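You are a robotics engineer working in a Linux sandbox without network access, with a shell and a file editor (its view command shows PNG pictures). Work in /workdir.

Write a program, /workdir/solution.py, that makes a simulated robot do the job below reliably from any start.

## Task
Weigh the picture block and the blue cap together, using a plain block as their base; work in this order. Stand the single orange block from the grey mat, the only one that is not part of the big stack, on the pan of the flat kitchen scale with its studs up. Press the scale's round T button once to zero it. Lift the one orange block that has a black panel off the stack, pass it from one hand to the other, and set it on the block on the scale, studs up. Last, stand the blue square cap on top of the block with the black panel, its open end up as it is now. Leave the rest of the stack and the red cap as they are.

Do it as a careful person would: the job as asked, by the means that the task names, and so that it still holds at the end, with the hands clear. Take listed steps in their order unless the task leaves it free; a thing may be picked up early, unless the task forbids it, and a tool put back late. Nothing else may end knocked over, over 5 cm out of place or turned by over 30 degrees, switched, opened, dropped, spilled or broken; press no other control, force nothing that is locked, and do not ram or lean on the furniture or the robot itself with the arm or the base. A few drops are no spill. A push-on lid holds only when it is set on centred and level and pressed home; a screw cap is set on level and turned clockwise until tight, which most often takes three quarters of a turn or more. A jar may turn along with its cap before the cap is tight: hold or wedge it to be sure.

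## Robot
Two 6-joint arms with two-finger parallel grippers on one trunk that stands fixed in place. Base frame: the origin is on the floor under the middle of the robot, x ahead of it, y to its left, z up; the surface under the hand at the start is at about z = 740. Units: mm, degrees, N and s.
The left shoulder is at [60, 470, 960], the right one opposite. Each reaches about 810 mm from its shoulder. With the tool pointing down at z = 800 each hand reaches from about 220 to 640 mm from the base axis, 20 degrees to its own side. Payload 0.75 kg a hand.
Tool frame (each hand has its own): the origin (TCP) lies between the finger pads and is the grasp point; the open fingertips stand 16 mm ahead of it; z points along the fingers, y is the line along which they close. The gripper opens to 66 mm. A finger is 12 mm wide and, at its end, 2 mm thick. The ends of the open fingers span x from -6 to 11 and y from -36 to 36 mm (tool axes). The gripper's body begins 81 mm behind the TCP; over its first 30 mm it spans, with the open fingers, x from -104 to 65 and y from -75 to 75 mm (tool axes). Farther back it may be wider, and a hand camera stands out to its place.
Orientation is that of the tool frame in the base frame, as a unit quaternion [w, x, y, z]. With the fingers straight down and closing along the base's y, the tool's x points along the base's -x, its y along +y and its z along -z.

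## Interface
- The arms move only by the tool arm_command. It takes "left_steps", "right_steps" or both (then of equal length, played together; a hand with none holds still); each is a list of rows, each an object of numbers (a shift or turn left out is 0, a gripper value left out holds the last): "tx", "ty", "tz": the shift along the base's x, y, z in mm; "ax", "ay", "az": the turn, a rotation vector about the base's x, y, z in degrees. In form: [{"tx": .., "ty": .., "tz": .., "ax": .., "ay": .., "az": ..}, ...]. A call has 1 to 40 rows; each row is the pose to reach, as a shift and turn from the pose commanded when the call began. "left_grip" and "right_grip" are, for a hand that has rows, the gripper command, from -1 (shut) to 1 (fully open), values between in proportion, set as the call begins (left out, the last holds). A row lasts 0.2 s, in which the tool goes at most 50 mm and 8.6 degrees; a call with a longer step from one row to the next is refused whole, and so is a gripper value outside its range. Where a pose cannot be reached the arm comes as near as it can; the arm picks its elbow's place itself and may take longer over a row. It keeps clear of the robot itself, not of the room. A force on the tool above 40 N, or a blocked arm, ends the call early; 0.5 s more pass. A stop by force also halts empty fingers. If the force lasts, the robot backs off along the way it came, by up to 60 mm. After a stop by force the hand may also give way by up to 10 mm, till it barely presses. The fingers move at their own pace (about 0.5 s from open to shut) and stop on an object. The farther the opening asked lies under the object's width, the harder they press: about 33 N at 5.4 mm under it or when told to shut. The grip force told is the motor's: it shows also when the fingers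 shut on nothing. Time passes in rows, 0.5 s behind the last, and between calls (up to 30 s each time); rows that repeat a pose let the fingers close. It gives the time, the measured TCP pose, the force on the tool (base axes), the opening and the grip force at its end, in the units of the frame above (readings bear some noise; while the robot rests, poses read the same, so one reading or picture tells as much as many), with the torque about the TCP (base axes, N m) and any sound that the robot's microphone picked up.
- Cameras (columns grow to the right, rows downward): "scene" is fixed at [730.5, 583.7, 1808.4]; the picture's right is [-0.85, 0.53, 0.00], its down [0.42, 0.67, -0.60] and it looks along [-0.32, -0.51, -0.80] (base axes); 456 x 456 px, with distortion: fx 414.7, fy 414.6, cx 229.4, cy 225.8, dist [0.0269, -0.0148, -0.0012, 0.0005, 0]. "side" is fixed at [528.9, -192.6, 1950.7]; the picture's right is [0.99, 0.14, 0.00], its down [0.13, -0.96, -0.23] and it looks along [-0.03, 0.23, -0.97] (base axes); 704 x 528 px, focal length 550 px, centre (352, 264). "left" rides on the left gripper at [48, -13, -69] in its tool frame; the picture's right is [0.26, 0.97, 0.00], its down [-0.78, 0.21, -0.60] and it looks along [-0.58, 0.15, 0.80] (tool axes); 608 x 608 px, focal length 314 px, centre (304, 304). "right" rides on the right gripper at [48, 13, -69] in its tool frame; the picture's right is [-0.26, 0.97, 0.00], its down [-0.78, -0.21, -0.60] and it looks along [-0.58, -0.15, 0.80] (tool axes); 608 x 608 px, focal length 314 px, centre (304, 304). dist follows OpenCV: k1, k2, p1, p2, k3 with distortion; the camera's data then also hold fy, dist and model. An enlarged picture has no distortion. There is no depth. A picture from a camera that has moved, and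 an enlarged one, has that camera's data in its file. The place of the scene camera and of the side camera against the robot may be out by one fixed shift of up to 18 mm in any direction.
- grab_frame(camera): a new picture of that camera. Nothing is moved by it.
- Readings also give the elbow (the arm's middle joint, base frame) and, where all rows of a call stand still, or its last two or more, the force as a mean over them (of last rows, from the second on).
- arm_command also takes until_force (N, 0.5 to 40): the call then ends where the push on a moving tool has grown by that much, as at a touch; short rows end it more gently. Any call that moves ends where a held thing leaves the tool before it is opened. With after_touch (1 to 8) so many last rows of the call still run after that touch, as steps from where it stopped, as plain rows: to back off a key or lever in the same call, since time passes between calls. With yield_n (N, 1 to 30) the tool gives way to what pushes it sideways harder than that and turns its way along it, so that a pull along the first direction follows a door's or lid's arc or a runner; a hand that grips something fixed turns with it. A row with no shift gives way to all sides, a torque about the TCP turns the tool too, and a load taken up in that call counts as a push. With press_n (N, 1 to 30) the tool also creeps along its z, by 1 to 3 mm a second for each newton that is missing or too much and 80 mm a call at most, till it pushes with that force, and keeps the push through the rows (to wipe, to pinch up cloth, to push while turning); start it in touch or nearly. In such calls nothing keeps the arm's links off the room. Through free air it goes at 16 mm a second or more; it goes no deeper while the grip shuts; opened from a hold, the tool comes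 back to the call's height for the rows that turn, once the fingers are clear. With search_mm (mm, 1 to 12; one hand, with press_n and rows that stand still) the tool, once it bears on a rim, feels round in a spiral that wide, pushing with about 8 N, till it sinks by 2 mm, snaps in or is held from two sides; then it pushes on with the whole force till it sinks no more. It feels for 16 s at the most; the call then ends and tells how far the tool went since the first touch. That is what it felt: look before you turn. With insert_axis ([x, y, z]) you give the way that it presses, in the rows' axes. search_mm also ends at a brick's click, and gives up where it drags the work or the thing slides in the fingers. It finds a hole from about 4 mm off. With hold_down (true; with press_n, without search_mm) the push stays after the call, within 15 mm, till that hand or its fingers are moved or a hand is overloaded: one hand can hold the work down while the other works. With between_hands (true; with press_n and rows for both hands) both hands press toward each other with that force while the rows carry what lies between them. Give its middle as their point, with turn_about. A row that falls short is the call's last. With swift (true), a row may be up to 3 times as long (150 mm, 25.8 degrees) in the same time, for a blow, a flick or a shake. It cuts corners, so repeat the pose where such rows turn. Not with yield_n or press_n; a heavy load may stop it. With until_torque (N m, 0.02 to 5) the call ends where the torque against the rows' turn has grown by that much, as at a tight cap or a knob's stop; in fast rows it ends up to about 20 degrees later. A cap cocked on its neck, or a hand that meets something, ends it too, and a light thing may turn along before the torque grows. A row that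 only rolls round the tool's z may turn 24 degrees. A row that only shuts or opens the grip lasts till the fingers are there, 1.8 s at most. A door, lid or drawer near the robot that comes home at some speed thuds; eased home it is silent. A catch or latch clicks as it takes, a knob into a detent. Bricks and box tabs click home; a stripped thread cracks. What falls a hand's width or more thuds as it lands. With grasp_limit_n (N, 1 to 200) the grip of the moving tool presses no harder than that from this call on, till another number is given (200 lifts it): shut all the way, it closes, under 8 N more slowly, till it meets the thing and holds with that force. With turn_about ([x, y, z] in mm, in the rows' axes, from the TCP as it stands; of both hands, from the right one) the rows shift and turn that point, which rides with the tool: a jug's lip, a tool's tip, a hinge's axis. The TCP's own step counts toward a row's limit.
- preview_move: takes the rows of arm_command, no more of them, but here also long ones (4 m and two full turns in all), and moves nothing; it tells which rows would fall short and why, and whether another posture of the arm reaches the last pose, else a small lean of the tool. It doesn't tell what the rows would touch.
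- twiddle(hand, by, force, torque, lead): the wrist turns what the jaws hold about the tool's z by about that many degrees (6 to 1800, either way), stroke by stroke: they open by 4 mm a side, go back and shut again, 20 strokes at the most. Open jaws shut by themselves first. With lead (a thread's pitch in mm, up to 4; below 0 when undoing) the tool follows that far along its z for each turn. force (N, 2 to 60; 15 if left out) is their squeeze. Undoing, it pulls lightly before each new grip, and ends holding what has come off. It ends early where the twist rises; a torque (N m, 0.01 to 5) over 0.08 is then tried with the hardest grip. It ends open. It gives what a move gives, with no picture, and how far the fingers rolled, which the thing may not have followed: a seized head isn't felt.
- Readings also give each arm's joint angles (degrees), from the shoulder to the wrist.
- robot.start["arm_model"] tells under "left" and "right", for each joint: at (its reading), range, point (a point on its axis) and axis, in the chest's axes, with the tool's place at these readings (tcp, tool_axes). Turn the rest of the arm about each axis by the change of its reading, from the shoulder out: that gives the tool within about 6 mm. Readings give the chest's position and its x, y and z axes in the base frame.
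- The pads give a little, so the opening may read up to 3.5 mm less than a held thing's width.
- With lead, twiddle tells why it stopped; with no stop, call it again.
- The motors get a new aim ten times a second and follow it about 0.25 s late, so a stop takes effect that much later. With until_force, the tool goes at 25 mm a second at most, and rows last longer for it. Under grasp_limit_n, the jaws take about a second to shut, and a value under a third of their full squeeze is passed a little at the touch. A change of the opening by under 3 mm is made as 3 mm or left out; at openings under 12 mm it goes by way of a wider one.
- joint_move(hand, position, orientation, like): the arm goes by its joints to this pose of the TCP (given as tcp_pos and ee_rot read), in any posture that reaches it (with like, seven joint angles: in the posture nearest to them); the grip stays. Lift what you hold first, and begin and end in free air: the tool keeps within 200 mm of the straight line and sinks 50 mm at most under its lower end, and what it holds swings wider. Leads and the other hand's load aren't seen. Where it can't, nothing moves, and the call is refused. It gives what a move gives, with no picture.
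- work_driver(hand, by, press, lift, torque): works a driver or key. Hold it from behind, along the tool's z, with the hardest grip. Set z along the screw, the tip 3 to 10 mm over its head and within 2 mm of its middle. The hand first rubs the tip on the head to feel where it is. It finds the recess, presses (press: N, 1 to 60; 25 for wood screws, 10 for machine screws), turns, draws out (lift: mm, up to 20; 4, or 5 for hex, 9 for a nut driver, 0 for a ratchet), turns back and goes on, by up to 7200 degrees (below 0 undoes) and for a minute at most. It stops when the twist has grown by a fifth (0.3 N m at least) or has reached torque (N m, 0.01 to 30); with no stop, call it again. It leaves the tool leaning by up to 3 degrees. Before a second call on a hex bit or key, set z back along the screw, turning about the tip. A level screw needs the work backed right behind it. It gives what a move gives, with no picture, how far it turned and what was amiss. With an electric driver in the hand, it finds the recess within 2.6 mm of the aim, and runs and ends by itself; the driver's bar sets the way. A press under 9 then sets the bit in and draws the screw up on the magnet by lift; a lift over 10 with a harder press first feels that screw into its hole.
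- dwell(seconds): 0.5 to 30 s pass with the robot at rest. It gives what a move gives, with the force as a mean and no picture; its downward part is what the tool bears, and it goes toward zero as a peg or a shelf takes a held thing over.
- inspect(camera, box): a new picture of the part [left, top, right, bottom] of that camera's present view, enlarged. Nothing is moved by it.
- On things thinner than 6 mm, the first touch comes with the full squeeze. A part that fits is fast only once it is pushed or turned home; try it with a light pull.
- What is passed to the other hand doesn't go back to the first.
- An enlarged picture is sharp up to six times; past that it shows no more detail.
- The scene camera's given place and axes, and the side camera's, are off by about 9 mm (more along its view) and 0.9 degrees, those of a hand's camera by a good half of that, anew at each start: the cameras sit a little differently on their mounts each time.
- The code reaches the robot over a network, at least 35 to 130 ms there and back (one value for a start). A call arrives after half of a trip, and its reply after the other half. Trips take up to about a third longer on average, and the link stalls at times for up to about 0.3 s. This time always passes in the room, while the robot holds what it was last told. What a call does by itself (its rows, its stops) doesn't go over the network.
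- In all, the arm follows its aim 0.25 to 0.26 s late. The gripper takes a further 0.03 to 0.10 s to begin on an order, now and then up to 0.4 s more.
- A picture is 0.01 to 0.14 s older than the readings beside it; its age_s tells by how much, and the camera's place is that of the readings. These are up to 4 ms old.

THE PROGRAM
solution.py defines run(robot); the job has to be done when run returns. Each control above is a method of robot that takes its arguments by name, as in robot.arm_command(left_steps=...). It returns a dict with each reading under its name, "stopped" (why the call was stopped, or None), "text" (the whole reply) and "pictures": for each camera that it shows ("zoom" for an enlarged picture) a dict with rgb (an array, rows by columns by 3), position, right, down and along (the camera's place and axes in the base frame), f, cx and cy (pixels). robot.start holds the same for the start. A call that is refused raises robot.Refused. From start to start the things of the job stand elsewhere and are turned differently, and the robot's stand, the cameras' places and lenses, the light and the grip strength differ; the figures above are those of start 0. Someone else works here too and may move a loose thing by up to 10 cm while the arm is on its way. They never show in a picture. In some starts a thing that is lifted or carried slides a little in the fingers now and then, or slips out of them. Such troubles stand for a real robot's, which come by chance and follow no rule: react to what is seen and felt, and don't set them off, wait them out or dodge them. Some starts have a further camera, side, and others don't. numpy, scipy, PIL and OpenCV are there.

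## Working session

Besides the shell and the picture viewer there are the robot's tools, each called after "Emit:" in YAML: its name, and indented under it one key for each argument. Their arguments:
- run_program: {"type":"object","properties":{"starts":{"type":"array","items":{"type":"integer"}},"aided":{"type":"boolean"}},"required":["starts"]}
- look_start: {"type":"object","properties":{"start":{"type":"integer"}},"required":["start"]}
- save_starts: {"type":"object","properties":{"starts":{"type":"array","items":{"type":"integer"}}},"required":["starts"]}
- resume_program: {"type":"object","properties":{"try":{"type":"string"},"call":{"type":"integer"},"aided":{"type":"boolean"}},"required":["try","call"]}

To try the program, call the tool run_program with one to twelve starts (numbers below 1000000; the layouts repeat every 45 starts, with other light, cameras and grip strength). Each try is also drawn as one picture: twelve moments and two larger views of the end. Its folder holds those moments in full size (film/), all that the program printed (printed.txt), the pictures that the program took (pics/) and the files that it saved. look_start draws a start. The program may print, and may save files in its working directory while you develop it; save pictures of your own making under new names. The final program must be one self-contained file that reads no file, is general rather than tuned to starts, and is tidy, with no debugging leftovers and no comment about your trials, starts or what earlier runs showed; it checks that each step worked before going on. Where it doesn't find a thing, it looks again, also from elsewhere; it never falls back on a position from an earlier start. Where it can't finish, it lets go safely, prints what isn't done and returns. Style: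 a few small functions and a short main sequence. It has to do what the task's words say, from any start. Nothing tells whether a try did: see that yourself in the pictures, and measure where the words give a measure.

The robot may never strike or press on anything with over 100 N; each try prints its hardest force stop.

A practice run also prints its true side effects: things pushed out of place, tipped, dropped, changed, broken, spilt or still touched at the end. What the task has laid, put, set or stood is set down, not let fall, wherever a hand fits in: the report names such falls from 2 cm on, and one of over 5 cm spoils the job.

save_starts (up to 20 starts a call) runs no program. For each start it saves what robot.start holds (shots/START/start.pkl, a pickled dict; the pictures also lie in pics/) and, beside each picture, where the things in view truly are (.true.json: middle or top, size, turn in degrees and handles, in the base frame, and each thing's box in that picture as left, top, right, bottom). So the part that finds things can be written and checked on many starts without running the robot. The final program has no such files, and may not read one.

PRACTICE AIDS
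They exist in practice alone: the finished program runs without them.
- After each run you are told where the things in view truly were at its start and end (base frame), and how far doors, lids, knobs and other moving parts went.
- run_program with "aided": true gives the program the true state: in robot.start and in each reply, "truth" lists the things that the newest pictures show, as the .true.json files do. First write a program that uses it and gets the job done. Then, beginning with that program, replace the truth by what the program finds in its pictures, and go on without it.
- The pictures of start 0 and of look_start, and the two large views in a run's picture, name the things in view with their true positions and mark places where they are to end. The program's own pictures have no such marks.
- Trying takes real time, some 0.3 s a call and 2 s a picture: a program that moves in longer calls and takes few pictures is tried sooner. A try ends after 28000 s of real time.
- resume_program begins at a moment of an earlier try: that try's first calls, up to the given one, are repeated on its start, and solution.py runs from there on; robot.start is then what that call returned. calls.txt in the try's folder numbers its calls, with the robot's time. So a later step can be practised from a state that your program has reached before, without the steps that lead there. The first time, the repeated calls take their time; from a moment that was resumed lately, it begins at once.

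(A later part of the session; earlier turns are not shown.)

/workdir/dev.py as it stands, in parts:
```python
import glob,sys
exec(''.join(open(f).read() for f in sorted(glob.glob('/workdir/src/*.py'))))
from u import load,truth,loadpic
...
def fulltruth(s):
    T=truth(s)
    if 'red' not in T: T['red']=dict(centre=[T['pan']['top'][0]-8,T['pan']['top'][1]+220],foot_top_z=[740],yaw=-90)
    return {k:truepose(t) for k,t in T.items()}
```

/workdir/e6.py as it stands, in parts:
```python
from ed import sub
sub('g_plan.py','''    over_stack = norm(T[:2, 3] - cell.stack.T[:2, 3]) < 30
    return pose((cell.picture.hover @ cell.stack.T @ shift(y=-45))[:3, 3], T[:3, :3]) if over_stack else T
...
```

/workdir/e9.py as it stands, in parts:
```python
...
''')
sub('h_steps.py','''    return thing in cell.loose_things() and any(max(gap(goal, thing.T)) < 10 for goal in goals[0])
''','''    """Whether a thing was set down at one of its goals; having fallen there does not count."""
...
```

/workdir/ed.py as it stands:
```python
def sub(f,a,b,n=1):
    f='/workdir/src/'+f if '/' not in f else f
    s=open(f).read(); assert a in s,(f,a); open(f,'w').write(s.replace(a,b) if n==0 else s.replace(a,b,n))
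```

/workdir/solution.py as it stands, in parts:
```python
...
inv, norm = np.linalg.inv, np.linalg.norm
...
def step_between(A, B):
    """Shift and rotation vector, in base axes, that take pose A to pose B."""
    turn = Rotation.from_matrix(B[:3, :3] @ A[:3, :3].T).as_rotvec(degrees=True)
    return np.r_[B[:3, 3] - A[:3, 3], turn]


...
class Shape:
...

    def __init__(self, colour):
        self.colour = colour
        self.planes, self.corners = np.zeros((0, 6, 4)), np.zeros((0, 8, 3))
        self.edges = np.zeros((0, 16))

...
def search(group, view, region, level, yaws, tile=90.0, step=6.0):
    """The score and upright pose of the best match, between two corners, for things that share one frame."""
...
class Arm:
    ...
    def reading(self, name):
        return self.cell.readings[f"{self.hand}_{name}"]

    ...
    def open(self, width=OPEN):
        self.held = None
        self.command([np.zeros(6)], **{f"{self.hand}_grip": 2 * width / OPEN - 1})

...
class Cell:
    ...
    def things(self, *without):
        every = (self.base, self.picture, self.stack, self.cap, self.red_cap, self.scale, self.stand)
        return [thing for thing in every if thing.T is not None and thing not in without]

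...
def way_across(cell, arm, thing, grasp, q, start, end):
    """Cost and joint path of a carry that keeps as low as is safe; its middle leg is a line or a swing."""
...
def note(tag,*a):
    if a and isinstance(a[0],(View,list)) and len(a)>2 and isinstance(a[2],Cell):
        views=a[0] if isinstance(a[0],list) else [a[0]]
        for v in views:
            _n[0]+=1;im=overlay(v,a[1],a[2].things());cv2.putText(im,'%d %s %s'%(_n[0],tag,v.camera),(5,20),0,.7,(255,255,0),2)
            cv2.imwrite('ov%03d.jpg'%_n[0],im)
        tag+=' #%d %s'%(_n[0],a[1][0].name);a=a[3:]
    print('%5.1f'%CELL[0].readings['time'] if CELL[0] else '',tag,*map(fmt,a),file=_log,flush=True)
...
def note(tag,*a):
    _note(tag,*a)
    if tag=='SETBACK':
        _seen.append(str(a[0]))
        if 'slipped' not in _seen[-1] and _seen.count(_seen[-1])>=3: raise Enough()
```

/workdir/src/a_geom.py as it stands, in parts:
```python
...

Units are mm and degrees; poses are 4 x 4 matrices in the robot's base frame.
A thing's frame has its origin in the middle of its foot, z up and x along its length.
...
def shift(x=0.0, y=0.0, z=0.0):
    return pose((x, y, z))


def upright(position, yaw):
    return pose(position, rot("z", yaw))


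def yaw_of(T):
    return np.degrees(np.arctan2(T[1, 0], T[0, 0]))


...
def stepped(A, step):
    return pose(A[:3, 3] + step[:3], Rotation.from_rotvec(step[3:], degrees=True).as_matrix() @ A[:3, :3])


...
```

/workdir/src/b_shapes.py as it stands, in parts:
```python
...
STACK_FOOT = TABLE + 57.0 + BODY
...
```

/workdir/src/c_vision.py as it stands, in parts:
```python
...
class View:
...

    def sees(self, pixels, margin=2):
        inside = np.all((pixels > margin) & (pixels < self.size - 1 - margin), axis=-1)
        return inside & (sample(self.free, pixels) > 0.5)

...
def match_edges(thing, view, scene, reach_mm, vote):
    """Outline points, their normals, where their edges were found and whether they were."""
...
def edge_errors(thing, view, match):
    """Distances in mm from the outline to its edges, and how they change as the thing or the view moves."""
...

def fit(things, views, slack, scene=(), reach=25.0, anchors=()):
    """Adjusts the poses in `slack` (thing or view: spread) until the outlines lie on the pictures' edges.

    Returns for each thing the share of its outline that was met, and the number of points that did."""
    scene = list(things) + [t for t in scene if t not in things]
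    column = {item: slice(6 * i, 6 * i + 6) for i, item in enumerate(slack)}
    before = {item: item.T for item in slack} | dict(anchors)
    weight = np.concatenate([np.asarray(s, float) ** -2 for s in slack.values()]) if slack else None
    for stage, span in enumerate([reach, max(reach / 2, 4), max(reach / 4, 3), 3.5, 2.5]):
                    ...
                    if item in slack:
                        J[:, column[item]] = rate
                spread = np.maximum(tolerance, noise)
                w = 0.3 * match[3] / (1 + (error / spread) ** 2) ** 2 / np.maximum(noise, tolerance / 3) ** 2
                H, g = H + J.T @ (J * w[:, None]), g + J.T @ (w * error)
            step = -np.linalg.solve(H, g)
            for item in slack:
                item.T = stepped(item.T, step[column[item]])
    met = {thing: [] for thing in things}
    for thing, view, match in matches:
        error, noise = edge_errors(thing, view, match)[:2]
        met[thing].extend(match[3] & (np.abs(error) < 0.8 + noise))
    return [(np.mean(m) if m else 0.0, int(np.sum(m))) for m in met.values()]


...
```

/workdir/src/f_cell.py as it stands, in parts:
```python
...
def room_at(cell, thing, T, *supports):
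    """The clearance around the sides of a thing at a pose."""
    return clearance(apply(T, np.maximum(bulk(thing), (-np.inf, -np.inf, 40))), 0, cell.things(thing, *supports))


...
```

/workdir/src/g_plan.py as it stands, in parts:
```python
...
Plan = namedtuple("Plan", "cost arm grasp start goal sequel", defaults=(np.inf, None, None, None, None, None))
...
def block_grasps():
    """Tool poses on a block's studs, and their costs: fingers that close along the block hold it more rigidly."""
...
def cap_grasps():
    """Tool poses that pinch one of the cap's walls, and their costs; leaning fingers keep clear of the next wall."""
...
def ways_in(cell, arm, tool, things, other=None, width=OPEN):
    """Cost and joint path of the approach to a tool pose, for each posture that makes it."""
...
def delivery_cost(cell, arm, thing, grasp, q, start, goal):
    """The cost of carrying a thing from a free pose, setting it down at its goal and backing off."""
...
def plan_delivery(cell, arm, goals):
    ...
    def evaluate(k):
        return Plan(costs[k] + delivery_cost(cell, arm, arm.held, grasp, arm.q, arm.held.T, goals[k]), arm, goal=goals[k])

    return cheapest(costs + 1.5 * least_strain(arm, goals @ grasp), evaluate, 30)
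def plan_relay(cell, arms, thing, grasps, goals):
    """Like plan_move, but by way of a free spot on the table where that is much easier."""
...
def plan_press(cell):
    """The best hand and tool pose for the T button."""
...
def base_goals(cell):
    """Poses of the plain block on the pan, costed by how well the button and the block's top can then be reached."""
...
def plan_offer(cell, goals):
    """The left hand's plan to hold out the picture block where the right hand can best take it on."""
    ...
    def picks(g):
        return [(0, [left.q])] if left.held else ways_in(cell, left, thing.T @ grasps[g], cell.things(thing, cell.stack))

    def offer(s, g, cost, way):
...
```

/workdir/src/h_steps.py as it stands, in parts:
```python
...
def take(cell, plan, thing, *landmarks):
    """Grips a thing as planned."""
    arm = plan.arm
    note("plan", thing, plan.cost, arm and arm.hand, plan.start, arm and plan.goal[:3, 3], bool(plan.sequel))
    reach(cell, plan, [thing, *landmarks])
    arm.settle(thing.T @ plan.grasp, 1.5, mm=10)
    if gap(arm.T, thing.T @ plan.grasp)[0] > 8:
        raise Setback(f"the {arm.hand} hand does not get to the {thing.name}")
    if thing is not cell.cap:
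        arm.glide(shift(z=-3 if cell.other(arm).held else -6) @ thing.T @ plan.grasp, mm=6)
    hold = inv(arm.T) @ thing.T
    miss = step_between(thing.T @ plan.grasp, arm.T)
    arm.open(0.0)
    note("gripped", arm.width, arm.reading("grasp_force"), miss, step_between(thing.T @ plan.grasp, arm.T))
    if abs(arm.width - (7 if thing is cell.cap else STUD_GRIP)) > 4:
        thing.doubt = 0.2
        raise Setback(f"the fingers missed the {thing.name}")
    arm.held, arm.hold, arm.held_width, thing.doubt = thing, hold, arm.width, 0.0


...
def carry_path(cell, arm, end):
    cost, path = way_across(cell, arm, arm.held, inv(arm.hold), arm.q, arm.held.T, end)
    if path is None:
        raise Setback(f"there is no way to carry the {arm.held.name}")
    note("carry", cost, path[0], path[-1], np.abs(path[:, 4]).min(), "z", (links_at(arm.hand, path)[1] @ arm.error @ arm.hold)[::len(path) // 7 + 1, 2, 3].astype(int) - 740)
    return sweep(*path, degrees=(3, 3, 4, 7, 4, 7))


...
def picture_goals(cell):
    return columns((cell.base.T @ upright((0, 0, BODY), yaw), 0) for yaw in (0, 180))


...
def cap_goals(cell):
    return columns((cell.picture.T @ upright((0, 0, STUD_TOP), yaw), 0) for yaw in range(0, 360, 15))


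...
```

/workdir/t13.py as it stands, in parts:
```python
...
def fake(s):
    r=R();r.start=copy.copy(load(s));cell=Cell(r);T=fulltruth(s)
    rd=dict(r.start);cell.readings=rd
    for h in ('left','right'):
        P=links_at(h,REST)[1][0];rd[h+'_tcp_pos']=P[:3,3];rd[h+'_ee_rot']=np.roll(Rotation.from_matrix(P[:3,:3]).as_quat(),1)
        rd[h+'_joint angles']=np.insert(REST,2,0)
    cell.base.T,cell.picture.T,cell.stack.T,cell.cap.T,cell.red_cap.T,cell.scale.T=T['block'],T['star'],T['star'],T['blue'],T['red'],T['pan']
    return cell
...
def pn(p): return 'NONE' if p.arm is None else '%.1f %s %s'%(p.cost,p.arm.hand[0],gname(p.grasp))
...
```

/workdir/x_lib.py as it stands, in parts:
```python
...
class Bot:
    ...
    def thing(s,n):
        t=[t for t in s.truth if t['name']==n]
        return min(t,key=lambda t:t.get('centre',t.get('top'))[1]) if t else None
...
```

```bash
cd /workdir && python3 - <<'E'
from ed import sub
sub('h_steps.py','''    miss = step_between(thing.T @ plan.grasp, arm.T)
''','')
sub('h_steps.py','arm.reading("grasp_force"), miss, step','arm.reading("grasp_force"), step')
sub('h_steps.py','''    cost, path = way_across(cell, arm, arm.held, inv(arm.hold), arm.q, arm.held.T, end)
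''','''    path = way_across(cell, arm, arm.held, inv(arm.hold), arm.q, arm.held.T, end)[1]
''')
sub('h_steps.py','note("carry", cost, path[0]','note("carry", path[0]')
E
cat > fin.py <<'E'
import glob,re,ast,sys
s=''.join(open(f).read().rstrip('\n')+'\n\n\n' for f in sorted(glob.glob('/workdir/src/*.py')))
L=[l for l in s.split('\n') if not re.search(r'\b(note|near_truth)\(|CELL\[0\]',l)]
s=re.sub(r'\n{4,}','\n\n\n','\n'.join(L)).rstrip('\n')+'\n'
open('/workdir/solution.py','w').write(s)
t=ast.parse(s)
for i,l in enumerate(s.split('\n'),1):
    if len(l)>120: print('long',i,len(l),l.strip()[:60])
used=[n.id for n in ast.walk(t) if isinstance(n,ast.Name) and isinstance(n.ctx,ast.Load)]+[n.attr for n in ast.walk(t) if isinstance(n,ast.Attribute) and isinstance(n.ctx,ast.Load)]
for n in ast.walk(t):
    if isinstance(n,(ast.FunctionDef,ast.ClassDef)) and n.name not in used and n.name not in('run','__init__'): print('unused def',n.name)
    if isinstance(n,(ast.Import,ast.ImportFrom)):
        for a in n.names:
            if (a.asname or a.name) not in used: print('unused import',a.name)
    if isinstance(n,ast.Attribute) and isinstance(n.ctx,ast.Store) and n.attr not in used: print('unused attr',n.attr)
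    if isinstance(n,ast.FunctionDef):
        loads={m.id for m in ast.walk(n) if isinstance(m,ast.Name) and isinstance(m.ctx,ast.Load)}
        for v in {m.id for m in ast.walk(n) if isinstance(m,ast.Name) and isinstance(m.ctx,ast.Store)}|{a.arg for a in n.args.args}:
            if v not in loads and v!='_': print('unused local',n.name,v)
        if n.end_lineno-n.lineno>27: print('big',n.name,n.end_lineno-n.lineno+1)
for n in t.body:
    if isinstance(n,ast.Assign):
        for m in ast.walk(n):
            if isinstance(m,ast.Name) and isinstance(m.ctx,ast.Store) and m.id not in used: print('unused const',m.id)
print(len(s.split('\n')),'lines',sum(isinstance(n,ast.FunctionDef) for n in ast.walk(t)),'functions')
E
python3 fin.py; python3 -c "import solution"; python3 -m pyflakes solution.py 2>&1 | head; python3 -m pycodestyle --max-line-length=120 solution.py 2>&1 | head
```

```text
long 1178 122 return Plan(costs[k] + delivery_cost(cell, arm, arm.held, gr
long 1276 121 return [(0, [left.q])] if left.held else ways_in(cell, left,
big fit 31
unused def on_level
1609 lines 163 functions
python3.13: No module named pyflakes
python3.13: No module named pycodestyle
```

```bash
cd /workdir && python3 - <<'E'
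from ed import sub
s=open('src/c_vision.py').read()
a=s.index('    def on_level');b=s.index('    def sees')
s=s[:a]+s[b:]
a=s.index('def fit(');b=s.index('    met = {thing')
s=s[:a]+'''def improve(slack, before, matches, tolerance):
    """One robust least-squares step of the poses in `slack` toward their edges; they are also drawn to `before`."""
    column = {item: slice(6 * i, 6 * i + 6) for i, item in enumerate(slack)}
    weight = np.concatenate([np.asarray(spread, float) ** -2 for spread in slack.values()])
    H, g = np.diag(weight), weight * np.concatenate([step_between(before[item], item.T) for item in slack])
    for thing, view, match in matches:
        error, noise, *rates = edge_errors(thing, view, match)
        J = np.zeros((len(error), len(g)))
        for item, rate in zip((thing, view), rates):
            if item in slack:
                J[:, column[item]] = rate
        w = 0.3 * match[3] / (1 + (error / np.maximum(tolerance, noise)) ** 2) ** 2
        w /= np.maximum(noise, tolerance / 3) ** 2
        H, g = H + J.T @ (J * w[:, None]), g + J.T @ (w * error)
    step = -np.linalg.solve(H, g)
    for item in slack:
        item.T = stepped(item.T, step[column[item]])


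def fit(things, views, slack, scene=(), reach=25.0, anchors=()):
    """Adjusts the poses in `slack` (thing or view: spread) until the outlines lie on the pictures' edges.

    Returns for each thing the share of its outline that was met, and the number of points that did."""
    scene = list(things) + [t for t in scene if t not in things]
    before = {item: item.T for item in slack} | dict(anchors)
    for stage, span in enumerate([reach, max(reach / 2, 4), max(reach / 4, 3), 3.5, 2.5]):
        matches = [(t, v, match_edges(t, v, scene, span, stage == 0 and reach > 6)) for t in things for v in views]
        matches = [m for m in matches if m[2] is not None]
        for tolerance in np.geomspace(span, max(span / 5, 0.7), 5):
            improve(slack, before, matches, tolerance)
'''+s[b:]
open('src/c_vision.py','w').write(s)
sub('g_plan.py','''        return Plan(costs[k] + delivery_cost(cell, arm, arm.held, grasp, arm.q, arm.held.T, goals[k]), arm, goal=goals[k])
''','''        cost = delivery_cost(cell, arm, arm.held, grasp, arm.q, arm.held.T, goals[k])
        return Plan(costs[k] + cost, arm, goal=goals[k])
''')
sub('g_plan.py','''        return [(0, [left.q])] if left.held else ways_in(cell, left, thing.T @ grasps[g], cell.things(thing, cell.stack))
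''','''        others = cell.things(thing, cell.stack)
        return [(0, [left.q])] if left.held else ways_in(cell, left, thing.T @ grasps[g], others)
''')
sub('a_geom.py','''Units are mm and degrees;''','''The things are found by fitting their shapes to the edges in the pictures. The blocks are wider than the
gripper opens and are held by a stud; the cap is held by a wall. Before each step the program looks at the
whole scene, and it always works on the first step that is not seen to be done.

Units are mm and degrees;''')
E
grep -n "fit(" src/*.py; python3 fin.py; python3 -c "import solution"; grep -n "#" solution.py
```

```text
src/c_vision.py:187:def fit(things, views, slack, scene=(), reach=25.0, anchors=()):
src/e_arm.py:165:            share = fit([fingers], [view], {fingers: [4, 4, 4, 0.35, 0.35, 0.35]}, reach=8)[0][0]
src/f_cell.py:133:        shares = [share * (count > 20) for share, count in fit(things, views, slack, cell.things(), span, anchors)]
src/f_cell.py:189:    fit(cell.loose_things(), [view], {view: HAND_CAMERA}, cell.things(), 12)
src/f_cell.py:202:        shares = fit(cell.loose_things(), views, slack, cell.things(), reach, given)
src/f_cell.py:278:        shares[1] = fit(supports[:1], views, {supports[0]: RESTING / 8}, cell.things(), 6)[0][0]
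1615 lines 163 functions
20:# ---------------------------------------------------------------- geometry
75:# ---------------------------------------------------------------- shapes of the things
210:# ---------------------------------------------------------------- pictures and model fitting
452:# ---------------------------------------------------------------- kinematics and clearance
562:# ---------------------------------------------------------------- an arm
728:# ---------------------------------------------------------------- the work cell and looking at it
1009:# ---------------------------------------------------------------- planning
1315:# ---------------------------------------------------------------- handling things
1489:# ---------------------------------------------------------------- the job
```

```bash
cd /workdir && grep -l -E "rng|random" t*.py; python3 - <<'E'
from dev import *
for s in range(30):
    T=fulltruth(s)
    print(s,*['%s(%d %d %d)'%(k,*T[k][:2,3],yaw_of(T[k])) for k in ('pan','star','block','blue','red')])
E
```

```text
t15.py
t19.py
t26.py
0 pan(380 -30 0) star(744 233 -3) block(675 -210 -135) blue(350 -236 -154) red(390 190 0)
1 pan(330 201 0) star(694 283 -3) block(665 -259 -38) blue(350 42 -17) red(340 421 0)
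2 pan(330 149 0) star(694 283 -3) block(617 -308 109) blue(318 -177 -167) red(340 369 0)
3 pan(330 -55 0) star(694 233 -3) block(567 -220 28) blue(256 -275 15) red(340 165 0)
4 pan(330 -105 0) star(694 183 -3) block(561 -322 80) blue(382 -435 153) red(340 115 0)
5 pan(380 89 0) star(744 233 -3) block(622 -276 79) blue(383 -117 -178) red(390 309 0)
6 pan(330 -94 0) star(694 233 -3) block(606 -285 125) blue(256 -272 157) red(340 126 0)
7 pan(380 194 0) star(744 283 -3) block(585 -233 153) blue(274 20 -70) red(390 414 0)
8 pan(333 0 0) star(744 233 -3) block(667 -342 -70) blue(381 -264 74) red(343 220 0)
9 pan(330 -2 0) star(694 183 -3) block(663 -336 117) blue(295 -357 66) red(340 218 0)
10 pan(330 147 0) star(694 333 -3) block(502 -263 -104) blue(337 -74 -109) red(340 367 0)
11 pan(330 214 0) star(694 283 -3) block(554 -173 81) blue(372 -134 153) red(340 434 0)
12 pan(298 50 0) star(744 283 -3) block(666 -207 178) blue(306 -272 175) red(308 270 0)
13 pan(380 178 0) star(744 233 -3) block(624 -221 -161) blue(388 -22 70) red(390 398 0)
14 pan(330 -65 0) star(694 233 -3) block(536 -259 5) blue(242 -333 72) red(340 155 0)
15 pan(380 -37 0) star(744 283 -3) block(578 -267 69) blue(286 -380 -108) red(390 183 0)
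16 pan(330 185 0) star(694 233 -3) block(670 -261 76) blue(247 -31 -5) red(340 405 0)
17 pan(330 -16 0) star(694 183 -3) block(550 -373 9) blue(253 -306 -179) red(340 204 0)
18 pan(380 9 0) star(744 283 -3) block(677 -156 37) blue(296 -211 -57) red(390 229 0)
19 pan(339 150 0) star(744 383 -3) block(628 -187 68) blue(314 -216 -95) red(349 370 0)
20 pan(380 95 0) star(744 233 -3) block(643 -383 140) blue(326 -148 86) red(390 315 0)
21 pan(330 97 0) star(694 183 -3) block(680 -289 -165) blue(292 -230 27) red(340 317 0)
22 pan(330 102 0) star(694 233 -3) block(590 -271 -49) blue(324 -207 81) red(340 322 0)
23 pan(330 -113 0) star(694 183 -3) block(579 -383 178) blue(300 -333 -117) red(340 107 0)
24 pan(380 88 0) star(744 233 -3) block(641 -268 174) blue(282 -115 -2) red(390 308 0)
25 pan(380 267 0) star(744 383 -3) block(619 -177 -46) blue(257 87 -88) red(390 487 0)
26 pan(380 -43 0) star(744 233 -3) block(590 -377 39) blue(266 -353 43) red(390 177 0)
27 pan(380 50 0) star(744 233 -3) block(736 -246 -93) blue(259 -182 -178) red(390 270 0)
28 pan(337 150 0) star(744 383 -3) block(652 -217 66) blue(260 -171 -108) red(347 370 0)
29 pan(380 108 0) star(744 283 -3) block(560 -320 82) blue(419 -91 180) red(390 328 0)
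```

```bash
cd /workdir && cat > t29.py <<'E'
from t13 import *
for s in range(int(sys.argv[1]),int(sys.argv[2])):
    rng=np.random.default_rng(s);c=fake(0);U=rng.uniform
    far=rng.random()<.5;sx=(380 if far else 330)-(U(0,85 if far else 35) if rng.random()<.25 else 0)
    sy=U(-130,285);ty=np.clip(50*round((sy+U(60,330)-33)/50)+33,183,383)
    c.scale.T=upright((sx,sy,740),0);c.red_cap.T=upright((sx+10,sy+220,740),0)
    c.picture.T=c.stack.T=upright((744 if far else 694,ty,STACK_FOOT),-3);c.cap.T=None
    while 1:
        c.base.T=upright((U(500,740),U(-390,-150),740),U(0,360))
        if room_at(c,c.base,c.base.T)>39:break
    while 1:
        c.cap.T=upright((U(240,420),sy-U(150,370),740),U(0,90))
        if room_at(c,c.cap,c.cap.T)>30 and c.cap.T[1,3]>-450:break
    o='%2d '%s+' '.join('(%d %d %d)'%(*t.T[:2,3],yaw_of(t.T)) for t in (c.scale,c.picture,c.base,c.cap));t0=time.time()
    p=plan_relay(c,[c.left,c.right],c.base,block_grasps(),base_goals(c));o+=' base '+pn(p)
    if p.sequel: o+=' via';p=p.sequel
    if not p.arm: print(o,flush=True);continue
    c.base.T=shift(U(-5,5),U(-5,5))@p.goal
    p=plan_press(c);o+=' | press '+pn(p)
    GG=picture_goals(c)[0];p=plan_offer(c,GG);o+=' | pass '+pn(p)
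    c.picture.T=GG[0]
    p=plan_relay(c,[c.left,c.right],c.cap,cap_grasps(),cap_goals(c));o+=' | cap '+pn(p)+(' via' if p.sequel else '')+' (%.0fs)'%(time.time()-t0)
    print(o,flush=True)
E
(OMP_NUM_THREADS=1 timeout 560 python3 t29.py 0 24 > o1.txt 2>&1 & OMP_NUM_THREADS=1 timeout 560 python3 t29.py 24 48 > o2.txt 2>&1; wait); cat o1.txt o2.txt
```

```text
 0 (330 -112 0) (694 183 -3) (695 -170 -141) (371 -382 84) base 3.8 r a70u | press 1.8 r a5u | pass 9.4 l a70u | cap 3.3 r a30u (52s)
 1 (330 -70 0) (694 233 -3) (574 -288 -62) (313 -341 2) base 1.5 r s15d | press 1.8 r a5 | pass 6.3 l a70u | cap 3.6 r s30u (28s)
 2 (380 207 0) (744 283 -3) (644 -215 67) (341 24 38) base 7.3 r a70d | press 2.2 l a15d | pass 8.7 l a70u | cap 4.1 l s30d (63s)
 3 (311 111 0) (744 183 -3) (603 -275 57) (372 -63 35) base 3.1 r s45u | press 2.7 r a15 | pass 10.2 l a70u | cap 8.8 r s30d via (109s)
 4 (330 275 0) (694 333 -3) (645 -299 -71) (271 -66 48) base 5.0 r s30d via | press 9.7 l a15u | pass 11.1 l a70u | cap 4.1 l s30u (15s)
 5 (330 83 0) (694 233 -3) (512 -297 147) (248 -76 89) base 1.9 r s30d | press 2.3 l s5u | pass 6.7 l a70u | cap 7.6 r a45d (73s)
 6 (330 23 0) (694 183 -3) (736 -238 -117) (299 -276 11) base 3.5 r s60u | press 2.3 r a5u | pass 9.5 l a70u | cap 4.9 r s45u (45s)
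 7 (330 191 0) (694 333 -3) (572 -180 1) (294 -19 22) base 4.2 r a70u | press 2.7 l a5u | pass 10.2 l a55u | cap 3.9 l s30d (14s)
 8 (380 2 0) (744 283 -3) (708 -296 157) (307 -171 43) base 3.3 r s60u | press 2.3 r s15d | pass 8.3 l a70u | cap 4.8 r s45u (41s)
 9 (330 120 0) (694 383 -3) (671 -170 -50) (405 -35 39) base 5.2 r s60u | press 2.1 l a5u | pass 9.2 l a55u | cap 9.0 r s30d via (98s)
24 (380 108 0) (744 283 -3) (635 -253 -45) (255 -204 73) base 2.8 r s60u | press 2.4 l s15 | pass 10.4 l a70u | cap 8.2 r s0 via (105s)
25 (361 22 0) (744 183 -3) (529 -335 -83) (266 -246 53) base 1.7 r s15d | press 2.2 r a15 | pass 10.9 l a70u | cap 5.1 r s45u (34s)
26 (374 165 0) (744 383 -3) (631 -237 60) (339 -22 45) base 3.3 r s60u | press 2.2 l a15d | pass 11.0 l a55u | cap 5.1 l s30u (13s)
27 (330 -79 0) (694 183 -3) (723 -200 3) (275 -294 84) base 3.5 r a70u | press 1.9 r a5u | pass 9.4 l a70u | cap 3.6 r a30d (58s)
28 (330 187 0) (694 233 -3) (512 -310 -44) (411 -79 70) base 4.1 r s60u | press 2.6 l a15 | pass 9.7 l a70u | cap 6.5 l s45u (28s)
29 (380 85 0) (744 233 -3) (531 -385 141) (308 -69 21) base 3.0 r s45u | press 2.3 l s15 | pass 10.1 l a70u | cap 10.4 r s0 via (91s)
30 (380 -91 0) (744 183 -3) (687 -181 117) (259 -329 53) base 2.8 r s45d | press 2.3 r a15d | pass 10.3 l a70u | cap 3.7 r s30d (37s)
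31 (306 66 0) (694 333 -3) (509 -377 63) (416 -150 53) base 2.5 r s30u | press 2.7 r a5 | pass 8.4 l a55u | cap 6.3 r a45d (36s)
32 (380 26 0) (744 183 -3) (664 -156 -11) (360 -306 41) base 3.4 r s60u | press 2.3 r a15d | pass 11.0 l a70u | cap 5.2 r s45u (39s)
33 (380 246 0) (744 383 -3) (641 -303 -87) (337 52 46) base 7.5 r s30d via | press 3.6 l a25d | pass 13.9 l a55u | cap 3.7 l s30d (53s)
34 (380 -29 0) (744 183 -3) (616 -200 -42) (401 -293 86) base 2.6 r s60u | press 2.2 r s15d | pass 10.8 l a70u | cap 4.6 r a45u (44s)
```

```bash
cd /workdir && python3 fin.py && cp solution.py final_v1.py && cp -r src src_bak4
```

```text
1615 lines 163 functions
```

Emit:
run_program:
  starts: [59,67]

```text
start 59: the program ran to its end; ended at 303 s after 248 calls; force stops 0; side effects: none; picture: runs/058_start59/film.png
truly, at the start (base frame, mm): block middle [536.0, -259.0, 803.0], turned -85.0 degrees; scale pan top [348.0, -65.0, 758.0], turned -90.0 degrees; scale tare button middle [244.0, -120.0, 759.0], slid to -0.0 (shut 0.0, open 2.0); star block middle [694.0, 233.0, 962.0], turned -93.0 degrees; cap marker middle [242.0, -333.0, 787.0], turned -18.0 degrees
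truly, at the end (base frame, mm): block middle [362.0, -69.0, 821.0], turned 10.0 degrees; scale pan top [348.0, -65.0, 758.0], turned -90.0 degrees; scale tare button middle [244.0, -121.0, 759.0], slid to -0.0 (shut 0.0, open 2.0); star block middle [363.0, -71.0, 923.0], turned -170.0 degrees; cap marker middle [361.0, -74.0, 1034.0], turned -50.0 degrees
truly, parts that move: scale tare button slides from 0 (shut) to 2 (open) mm: -0 at the start, -0 to 2 on the way, -0 at the end
Setback: the blue cap is not where it was

start 67: the program ran to its end; ended at 334 s after 298 calls; force stops 0; side effects: none; picture: runs/058_start67/film.png
truly, at the start (base frame, mm): block middle [590.0, -271.0, 803.0], turned -139.0 degrees; scale pan top [348.0, 102.0, 758.0], turned -90.0 degrees; scale tare button middle [244.0, 47.0, 759.0], slid to -0.0 (shut 0.0, open 2.0); star block middle [694.0, 233.0, 962.0], turned -93.0 degrees; cap marker middle [324.0, -207.0, 787.0], turned -10.0 degrees; cap marker middle [340.0, 322.0, 787.0], turned -90.0 degrees
truly, at the end (base frame, mm): block middle [358.0, 100.0, 821.0], turned -159.0 degrees; star block middle [359.0, 98.0, 923.0], turned -160.0 degrees; cap marker middle [359.0, 101.0, 1034.0], turned 35.0 degrees
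truly, parts that move: scale tare button slides from 0 (shut) to 2 (open) mm: -0 at the start, -0 to 2 on the way, -0 at the end
Setback: there is no way to carry the blue cap
```

View /workdir/runs/058_start67/film.png

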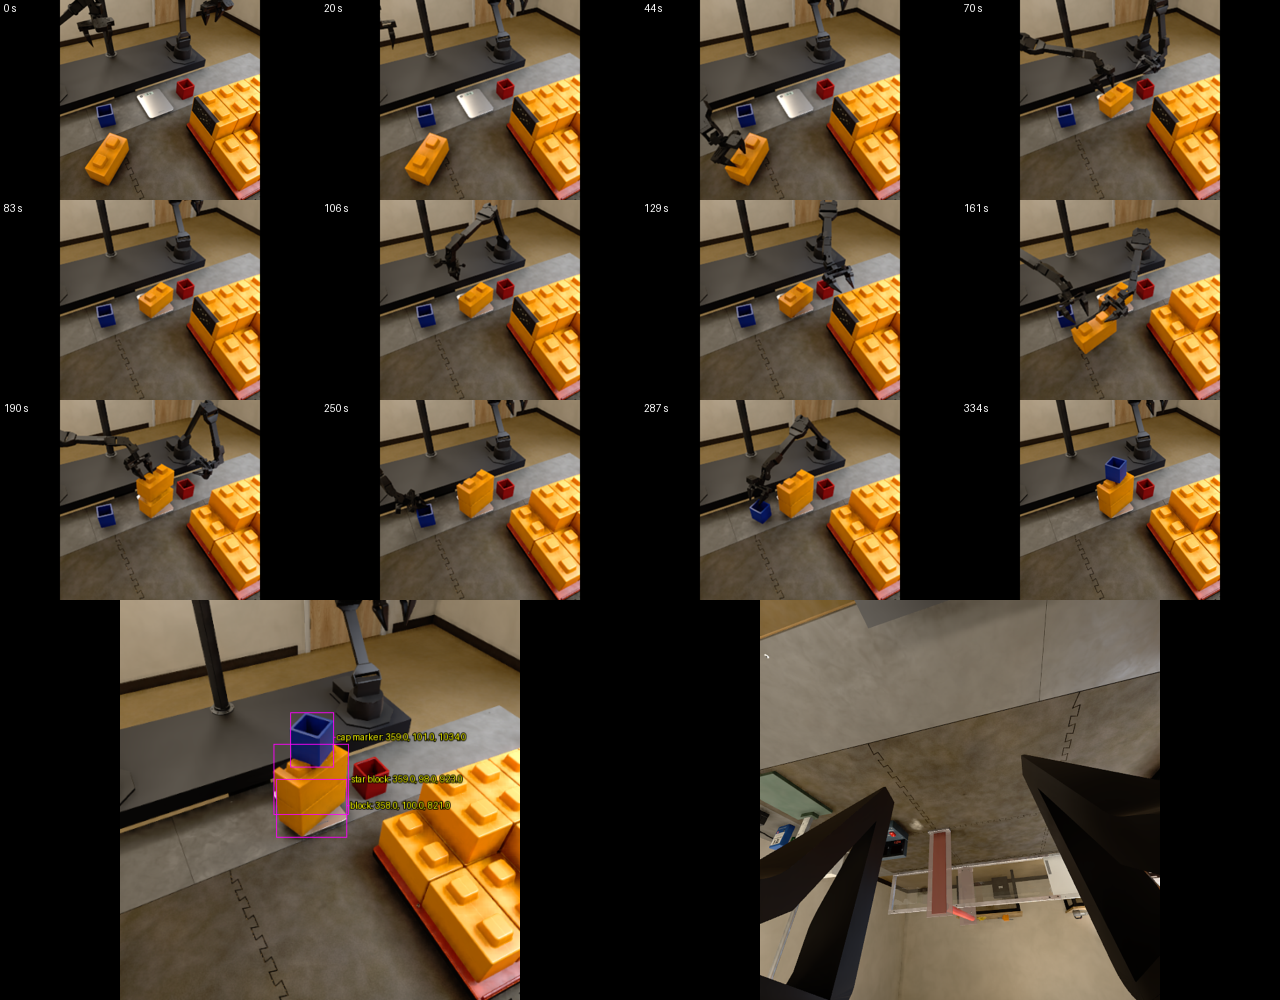

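Emit:
run_program:
  starts: [30,31,32,33,34,35,36,37,38,39]

```text
start 30: the program ran to its end; ended at 285 s after 228 calls; force stops 0; side effects: none; picture: runs/059_start30/film.png
truly, at the start (base frame, mm): block middle [518.0, -200.0, 803.0], turned -81.0 degrees; scale pan top [348.0, 110.0, 758.0], turned -90.0 degrees; scale tare button middle [244.0, 55.0, 759.0], slid to -0.0 (shut 0.0, open 2.0); star block middle [694.0, 233.0, 962.0], turned -93.0 degrees; cap marker middle [307.0, -98.0, 787.0], turned -162.0 degrees; cap marker middle [340.0, 330.0, 787.0], turned -90.0 degrees
truly, at the end (base frame, mm): block middle [357.0, 110.0, 821.0], turned -160.0 degrees; scale tare button middle [244.0, 55.0, 759.0], slid to -0.0 (shut 0.0, open 2.0); star block middle [356.0, 108.0, 923.0], turned -160.0 degrees; cap marker middle [356.0, 109.0, 1034.0], turned -159.0 degrees
truly, parts that move: scale tare button slides from 0 (shut) to 2 (open) mm: -0 at the start, -0 to 2 on the way, -0 at the end

start 31: the program ran to its end; ended at 329 s after 273 calls; force stops 0; side effects: none; picture: runs/059_start31/film.png
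truly, at the start (base frame, mm): block middle [551.0, -356.0, 803.0], turned -80.0 degrees; scale pan top [348.0, 100.0, 758.0], turned -90.0 degrees; scale tare button middle [244.0, 45.0, 759.0], slid to -0.0 (shut 0.0, open 2.0); star block middle [694.0, 233.0, 962.0], turned -93.0 degrees; cap marker middle [277.0, -205.0, 787.0], turned -10.0 degrees; cap marker middle [340.0, 320.0, 787.0], turned -90.0 degrees
truly, at the end (base frame, mm): block middle [358.0, 98.0, 821.0], turned 20.0 degrees; scale pan top [348.0, 100.0, 758.0], turned -90.0 degrees; scale tare button middle [244.0, 45.0, 759.0], slid to -0.0 (shut 0.0, open 2.0); star block middle [357.0, 95.0, 923.0], turned -160.0 degrees; cap marker middle [350.0, 97.0, 1034.0], turned -10.0 degrees
truly, parts that move: scale tare button slides from 0 (shut) to 2 (open) mm: -0 at the start, -0 to 2 on the way, -0 at the end

start 32: the program ran to its end; ended at 364 s after 321 calls; force stops 0; side effects: none; picture: runs/059_start32/film.png
truly, at the start (base frame, mm): block middle [589.0, -314.0, 803.0], turned -32.0 degrees; scale pan top [348.0, 119.0, 758.0], turned -90.0 degrees; scale tare button middle [244.0, 64.0, 759.0], slid to -0.0 (shut 0.0, open 2.0); star block middle [694.0, 183.0, 962.0], turned -93.0 degrees; cap marker middle [357.0, -180.0, 787.0], turned -12.0 degrees; cap marker middle [340.0, 339.0, 787.0], turned -90.0 degrees
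truly, at the end (base frame, mm): block middle [358.0, 116.0, 821.0], turned 20.0 degrees; star block middle [356.0, 113.0, 923.0], turned -160.0 degrees; cap marker middle [353.0, 112.0, 1034.0], turned -9.0 degrees
truly, parts that move: scale tare button slides from 0 (shut) to 2 (open) mm: -0 at the start, -0 to 2 on the way, -0 at the end

start 33: the program ran to its end; ended at 331 s after 265 calls; force stops 0; side effects: none; picture: runs/059_start33/film.png
truly, at the start (base frame, mm): block middle [584.0, -202.0, 803.0], turned -142.0 degrees; scale pan top [367.0, 50.0, 758.0], turned -90.0 degrees; scale tare button middle [263.0, -5.0, 759.0], slid to -0.0 (shut 0.0, open 2.0); star block middle [744.0, 283.0, 962.0], turned -93.0 degrees; cap marker middle [305.0, -275.0, 787.0], turned -120.0 degrees; cap marker middle [359.0, 270.0, 787.0], turned -90.0 degrees
truly, at the end (base frame, mm): block middle [368.0, 48.0, 821.0], turned -159.0 degrees; scale tare button middle [263.0, -5.0, 759.0], slid to -0.0 (shut 0.0, open 2.0); star block middle [370.0, 48.0, 923.0], turned -160.0 degrees; cap marker middle [370.0, 46.0, 1034.0], turned -9.0 degrees
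truly, parts that move: scale tare button slides from 0 (shut) to 2 (open) mm: -0 at the start, -0 to 2 on the way, -0 at the end
Setback: not found standing: picture block
Setback: the picture block slipped out of the left hand

start 34: the program ran to its end; ended at 275 s after 251 calls; force stops 0; side effects: none; picture: runs/059_start34/film.png
truly, at the start (base frame, mm): block middle [683.0, -210.0, 803.0], turned -80.0 degrees; scale pan top [322.0, 50.0, 758.0], turned -90.0 degrees; scale tare button middle [218.0, -5.0, 759.0], slid to -0.0 (shut 0.0, open 2.0); star block middle [744.0, 283.0, 962.0], turned -93.0 degrees; cap marker middle [250.0, -201.0, 787.0], turned -84.0 degrees; cap marker middle [314.0, 270.0, 787.0], turned -90.0 degrees
truly, at the end (base frame, mm): block middle [333.0, 52.0, 821.0], turned 30.0 degrees; scale tare button middle [218.0, -5.0, 759.0], slid to -0.0 (shut 0.0, open 2.0); star block middle [335.0, 53.0, 923.0], turned -150.0 degrees; cap marker middle [333.0, 51.0, 1034.0], turned -90.0 degrees
truly, parts that move: scale tare button slides from 0 (shut) to 2 (open) mm: -0 at the start, -0 to 2 on the way, -0 at the end
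Setback: the blue cap is not where it was

start 35: the program ran to its end; ended at 278 s after 236 calls; force stops 0; side effects: none; picture: runs/059_start35/film.png
truly, at the start (base frame, mm): block middle [650.0, -236.0, 803.0], turned -119.0 degrees; scale pan top [348.0, 30.0, 758.0], turned -90.0 degrees; scale tare button middle [244.0, -25.0, 759.0], slid to -0.0 (shut 0.0, open 2.0); star block middle [694.0, 333.0, 962.0], turned -93.0 degrees; cap marker middle [372.0, -261.0, 787.0], turned -77.0 degrees; cap marker middle [340.0, 250.0, 787.0], turned -90.0 degrees; block middle [697.0, 436.0, 962.0], turned -93.0 degrees
truly, at the end (base frame, mm): block middle [348.0, 29.0, 821.0], turned -150.0 degrees; scale tare button middle [244.0, -25.0, 759.0], slid to -0.0 (shut 0.0, open 2.0); star block middle [346.0, 27.0, 923.0], turned -150.0 degrees; cap marker middle [346.0, 25.0, 1034.0], turned -89.0 degrees
truly, parts that move: scale tare button slides from 0 (shut) to 2 (open) mm: -0 at the start, -0 to 2 on the way, -0 at the end

start 36: the program ran to its end; ended at 257 s after 232 calls; force stops 0; side effects: none; picture: runs/059_start36/film.png
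truly, at the start (base frame, mm): block middle [631.0, -337.0, 803.0], turned -130.0 degrees; scale pan top [348.0, -66.0, 758.0], turned -90.0 degrees; scale tare button middle [244.0, -121.0, 759.0], slid to -0.0 (shut 0.0, open 2.0); star block middle [694.0, 233.0, 962.0], turned -93.0 degrees; cap marker middle [368.0, -356.0, 787.0], turned -164.0 degrees
truly, at the end (base frame, mm): block middle [367.0, -68.0, 821.0], turned -170.0 degrees; scale pan top [348.0, -66.0, 758.0], turned -90.0 degrees; scale tare button middle [244.0, -121.0, 759.0], slid to -0.0 (shut 0.0, open 2.0); star block middle [369.0, -69.0, 923.0], turned -170.0 degrees; cap marker middle [369.0, -73.0, 1034.0], turned 174.0 degrees
truly, parts that move: scale tare button slides from 0 (shut) to 2 (open) mm: -0 at the start, -0 to 2 on the way, -0 at the end

start 37: the program ran to its end; ended at 408 s after 354 calls; force stops 0; side effects: marker blue is still touched; picture: runs/059_start37/film.png
truly, at the start (base frame, mm): block middle [666.0, -138.0, 803.0], turned -155.0 degrees; scale pan top [360.0, 200.0, 758.0], turned -90.0 degrees; scale tare button middle [256.0, 145.0, 759.0], slid to -0.0 (shut 0.0, open 2.0); star block middle [794.0, 433.0, 962.0], turned -93.0 degrees; cap marker middle [399.0, 11.0, 787.0], turned -124.0 degrees
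truly, at the end (base frame, mm): block middle [379.0, 196.0, 821.0], turned 0.0 degrees; scale tare button middle [256.0, 145.0, 759.0], slid to -0.0 (shut 0.0, open 2.0); star block middle [381.0, 193.0, 923.0], turned 180.0 degrees; cap marker middle [234.0, 46.0, 781.0], turned -85.0 degrees
truly, parts that move: scale tare button slides from 0 (shut) to 2 (open) mm: -0 at the start, -0 to 2 on the way, -0 at the end
Setback: the plain block slipped out of the left hand
Setback: the blue cap is not seen where it should be
Setback: not found standing: blue cap
Setback: not found standing: blue cap
Setback: not found standing: blue cap
Setback: not found standing: blue cap
Setback: not found standing: blue cap
Setback: not found standing: blue cap
Setback: not found standing: blue cap
Setback: not found standing: blue cap
Setback: not found standing: blue cap
Setback: not found standing: blue cap
Setback: not found standing: blue cap
Setback: not found standing: blue cap
Setback: not found standing: blue cap
Not done: standing the blue cap on top

start 38: the program ran to its end; ended at 274 s after 237 calls; force stops 0; side effects: none; picture: runs/059_start38/film.png
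truly, at the start (base frame, mm): block middle [614.0, -228.0, 803.0], turned 94.0 degrees; scale pan top [348.0, 25.0, 758.0], turned -90.0 degrees; star block middle [694.0, 333.0, 962.0], turned -93.0 degrees; cap marker middle [322.0, -293.0, 787.0], turned -79.0 degrees; cap marker middle [340.0, 245.0, 787.0], turned -90.0 degrees; block middle [697.0, 436.0, 962.0], turned -93.0 degrees
truly, at the end (base frame, mm): block middle [350.0, 26.0, 821.0], turned 30.0 degrees; scale tare button middle [244.0, -30.0, 759.0], slid to -0.0 (shut 0.0, open 2.0); star block middle [351.0, 24.0, 923.0], turned -150.0 degrees; cap marker middle [350.0, 21.0, 1034.0], turned -89.0 degrees
truly, parts that move: scale tare button slides from 0 (shut) to 2 (open) mm: -0 at the start, -0 to 2 on the way, -0 at the end

start 39: the program ran to its end; ended at 275 s after 243 calls; force stops 0; side effects: none; picture: runs/059_start39/film.png
truly, at the start (base frame, mm): block middle [641.0, -276.0, 803.0], turned -120.0 degrees; scale pan top [398.0, 171.0, 758.0], turned -90.0 degrees; scale tare button middle [294.0, 116.0, 759.0], slid to -0.0 (shut 0.0, open 2.0); star block middle [744.0, 283.0, 962.0], turned -93.0 degrees; cap marker middle [397.0, -111.0, 787.0], turned 147.0 degrees; cap marker middle [390.0, 391.0, 787.0], turned -90.0 degrees
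truly, at the end (base frame, mm): block middle [398.0, 172.0, 821.0], turned -139.0 degrees; scale tare button middle [294.0, 116.0, 759.0], slid to -0.0 (shut 0.0, open 2.0); star block middle [399.0, 169.0, 923.0], turned -140.0 degrees; cap marker middle [397.0, 171.0, 1034.0], turned 115.0 degrees
truly, parts that move: scale tare button slides from 0 (shut) to 2 (open) mm: -0 at the start, -0 to 2 on the way, -0 at the end
```

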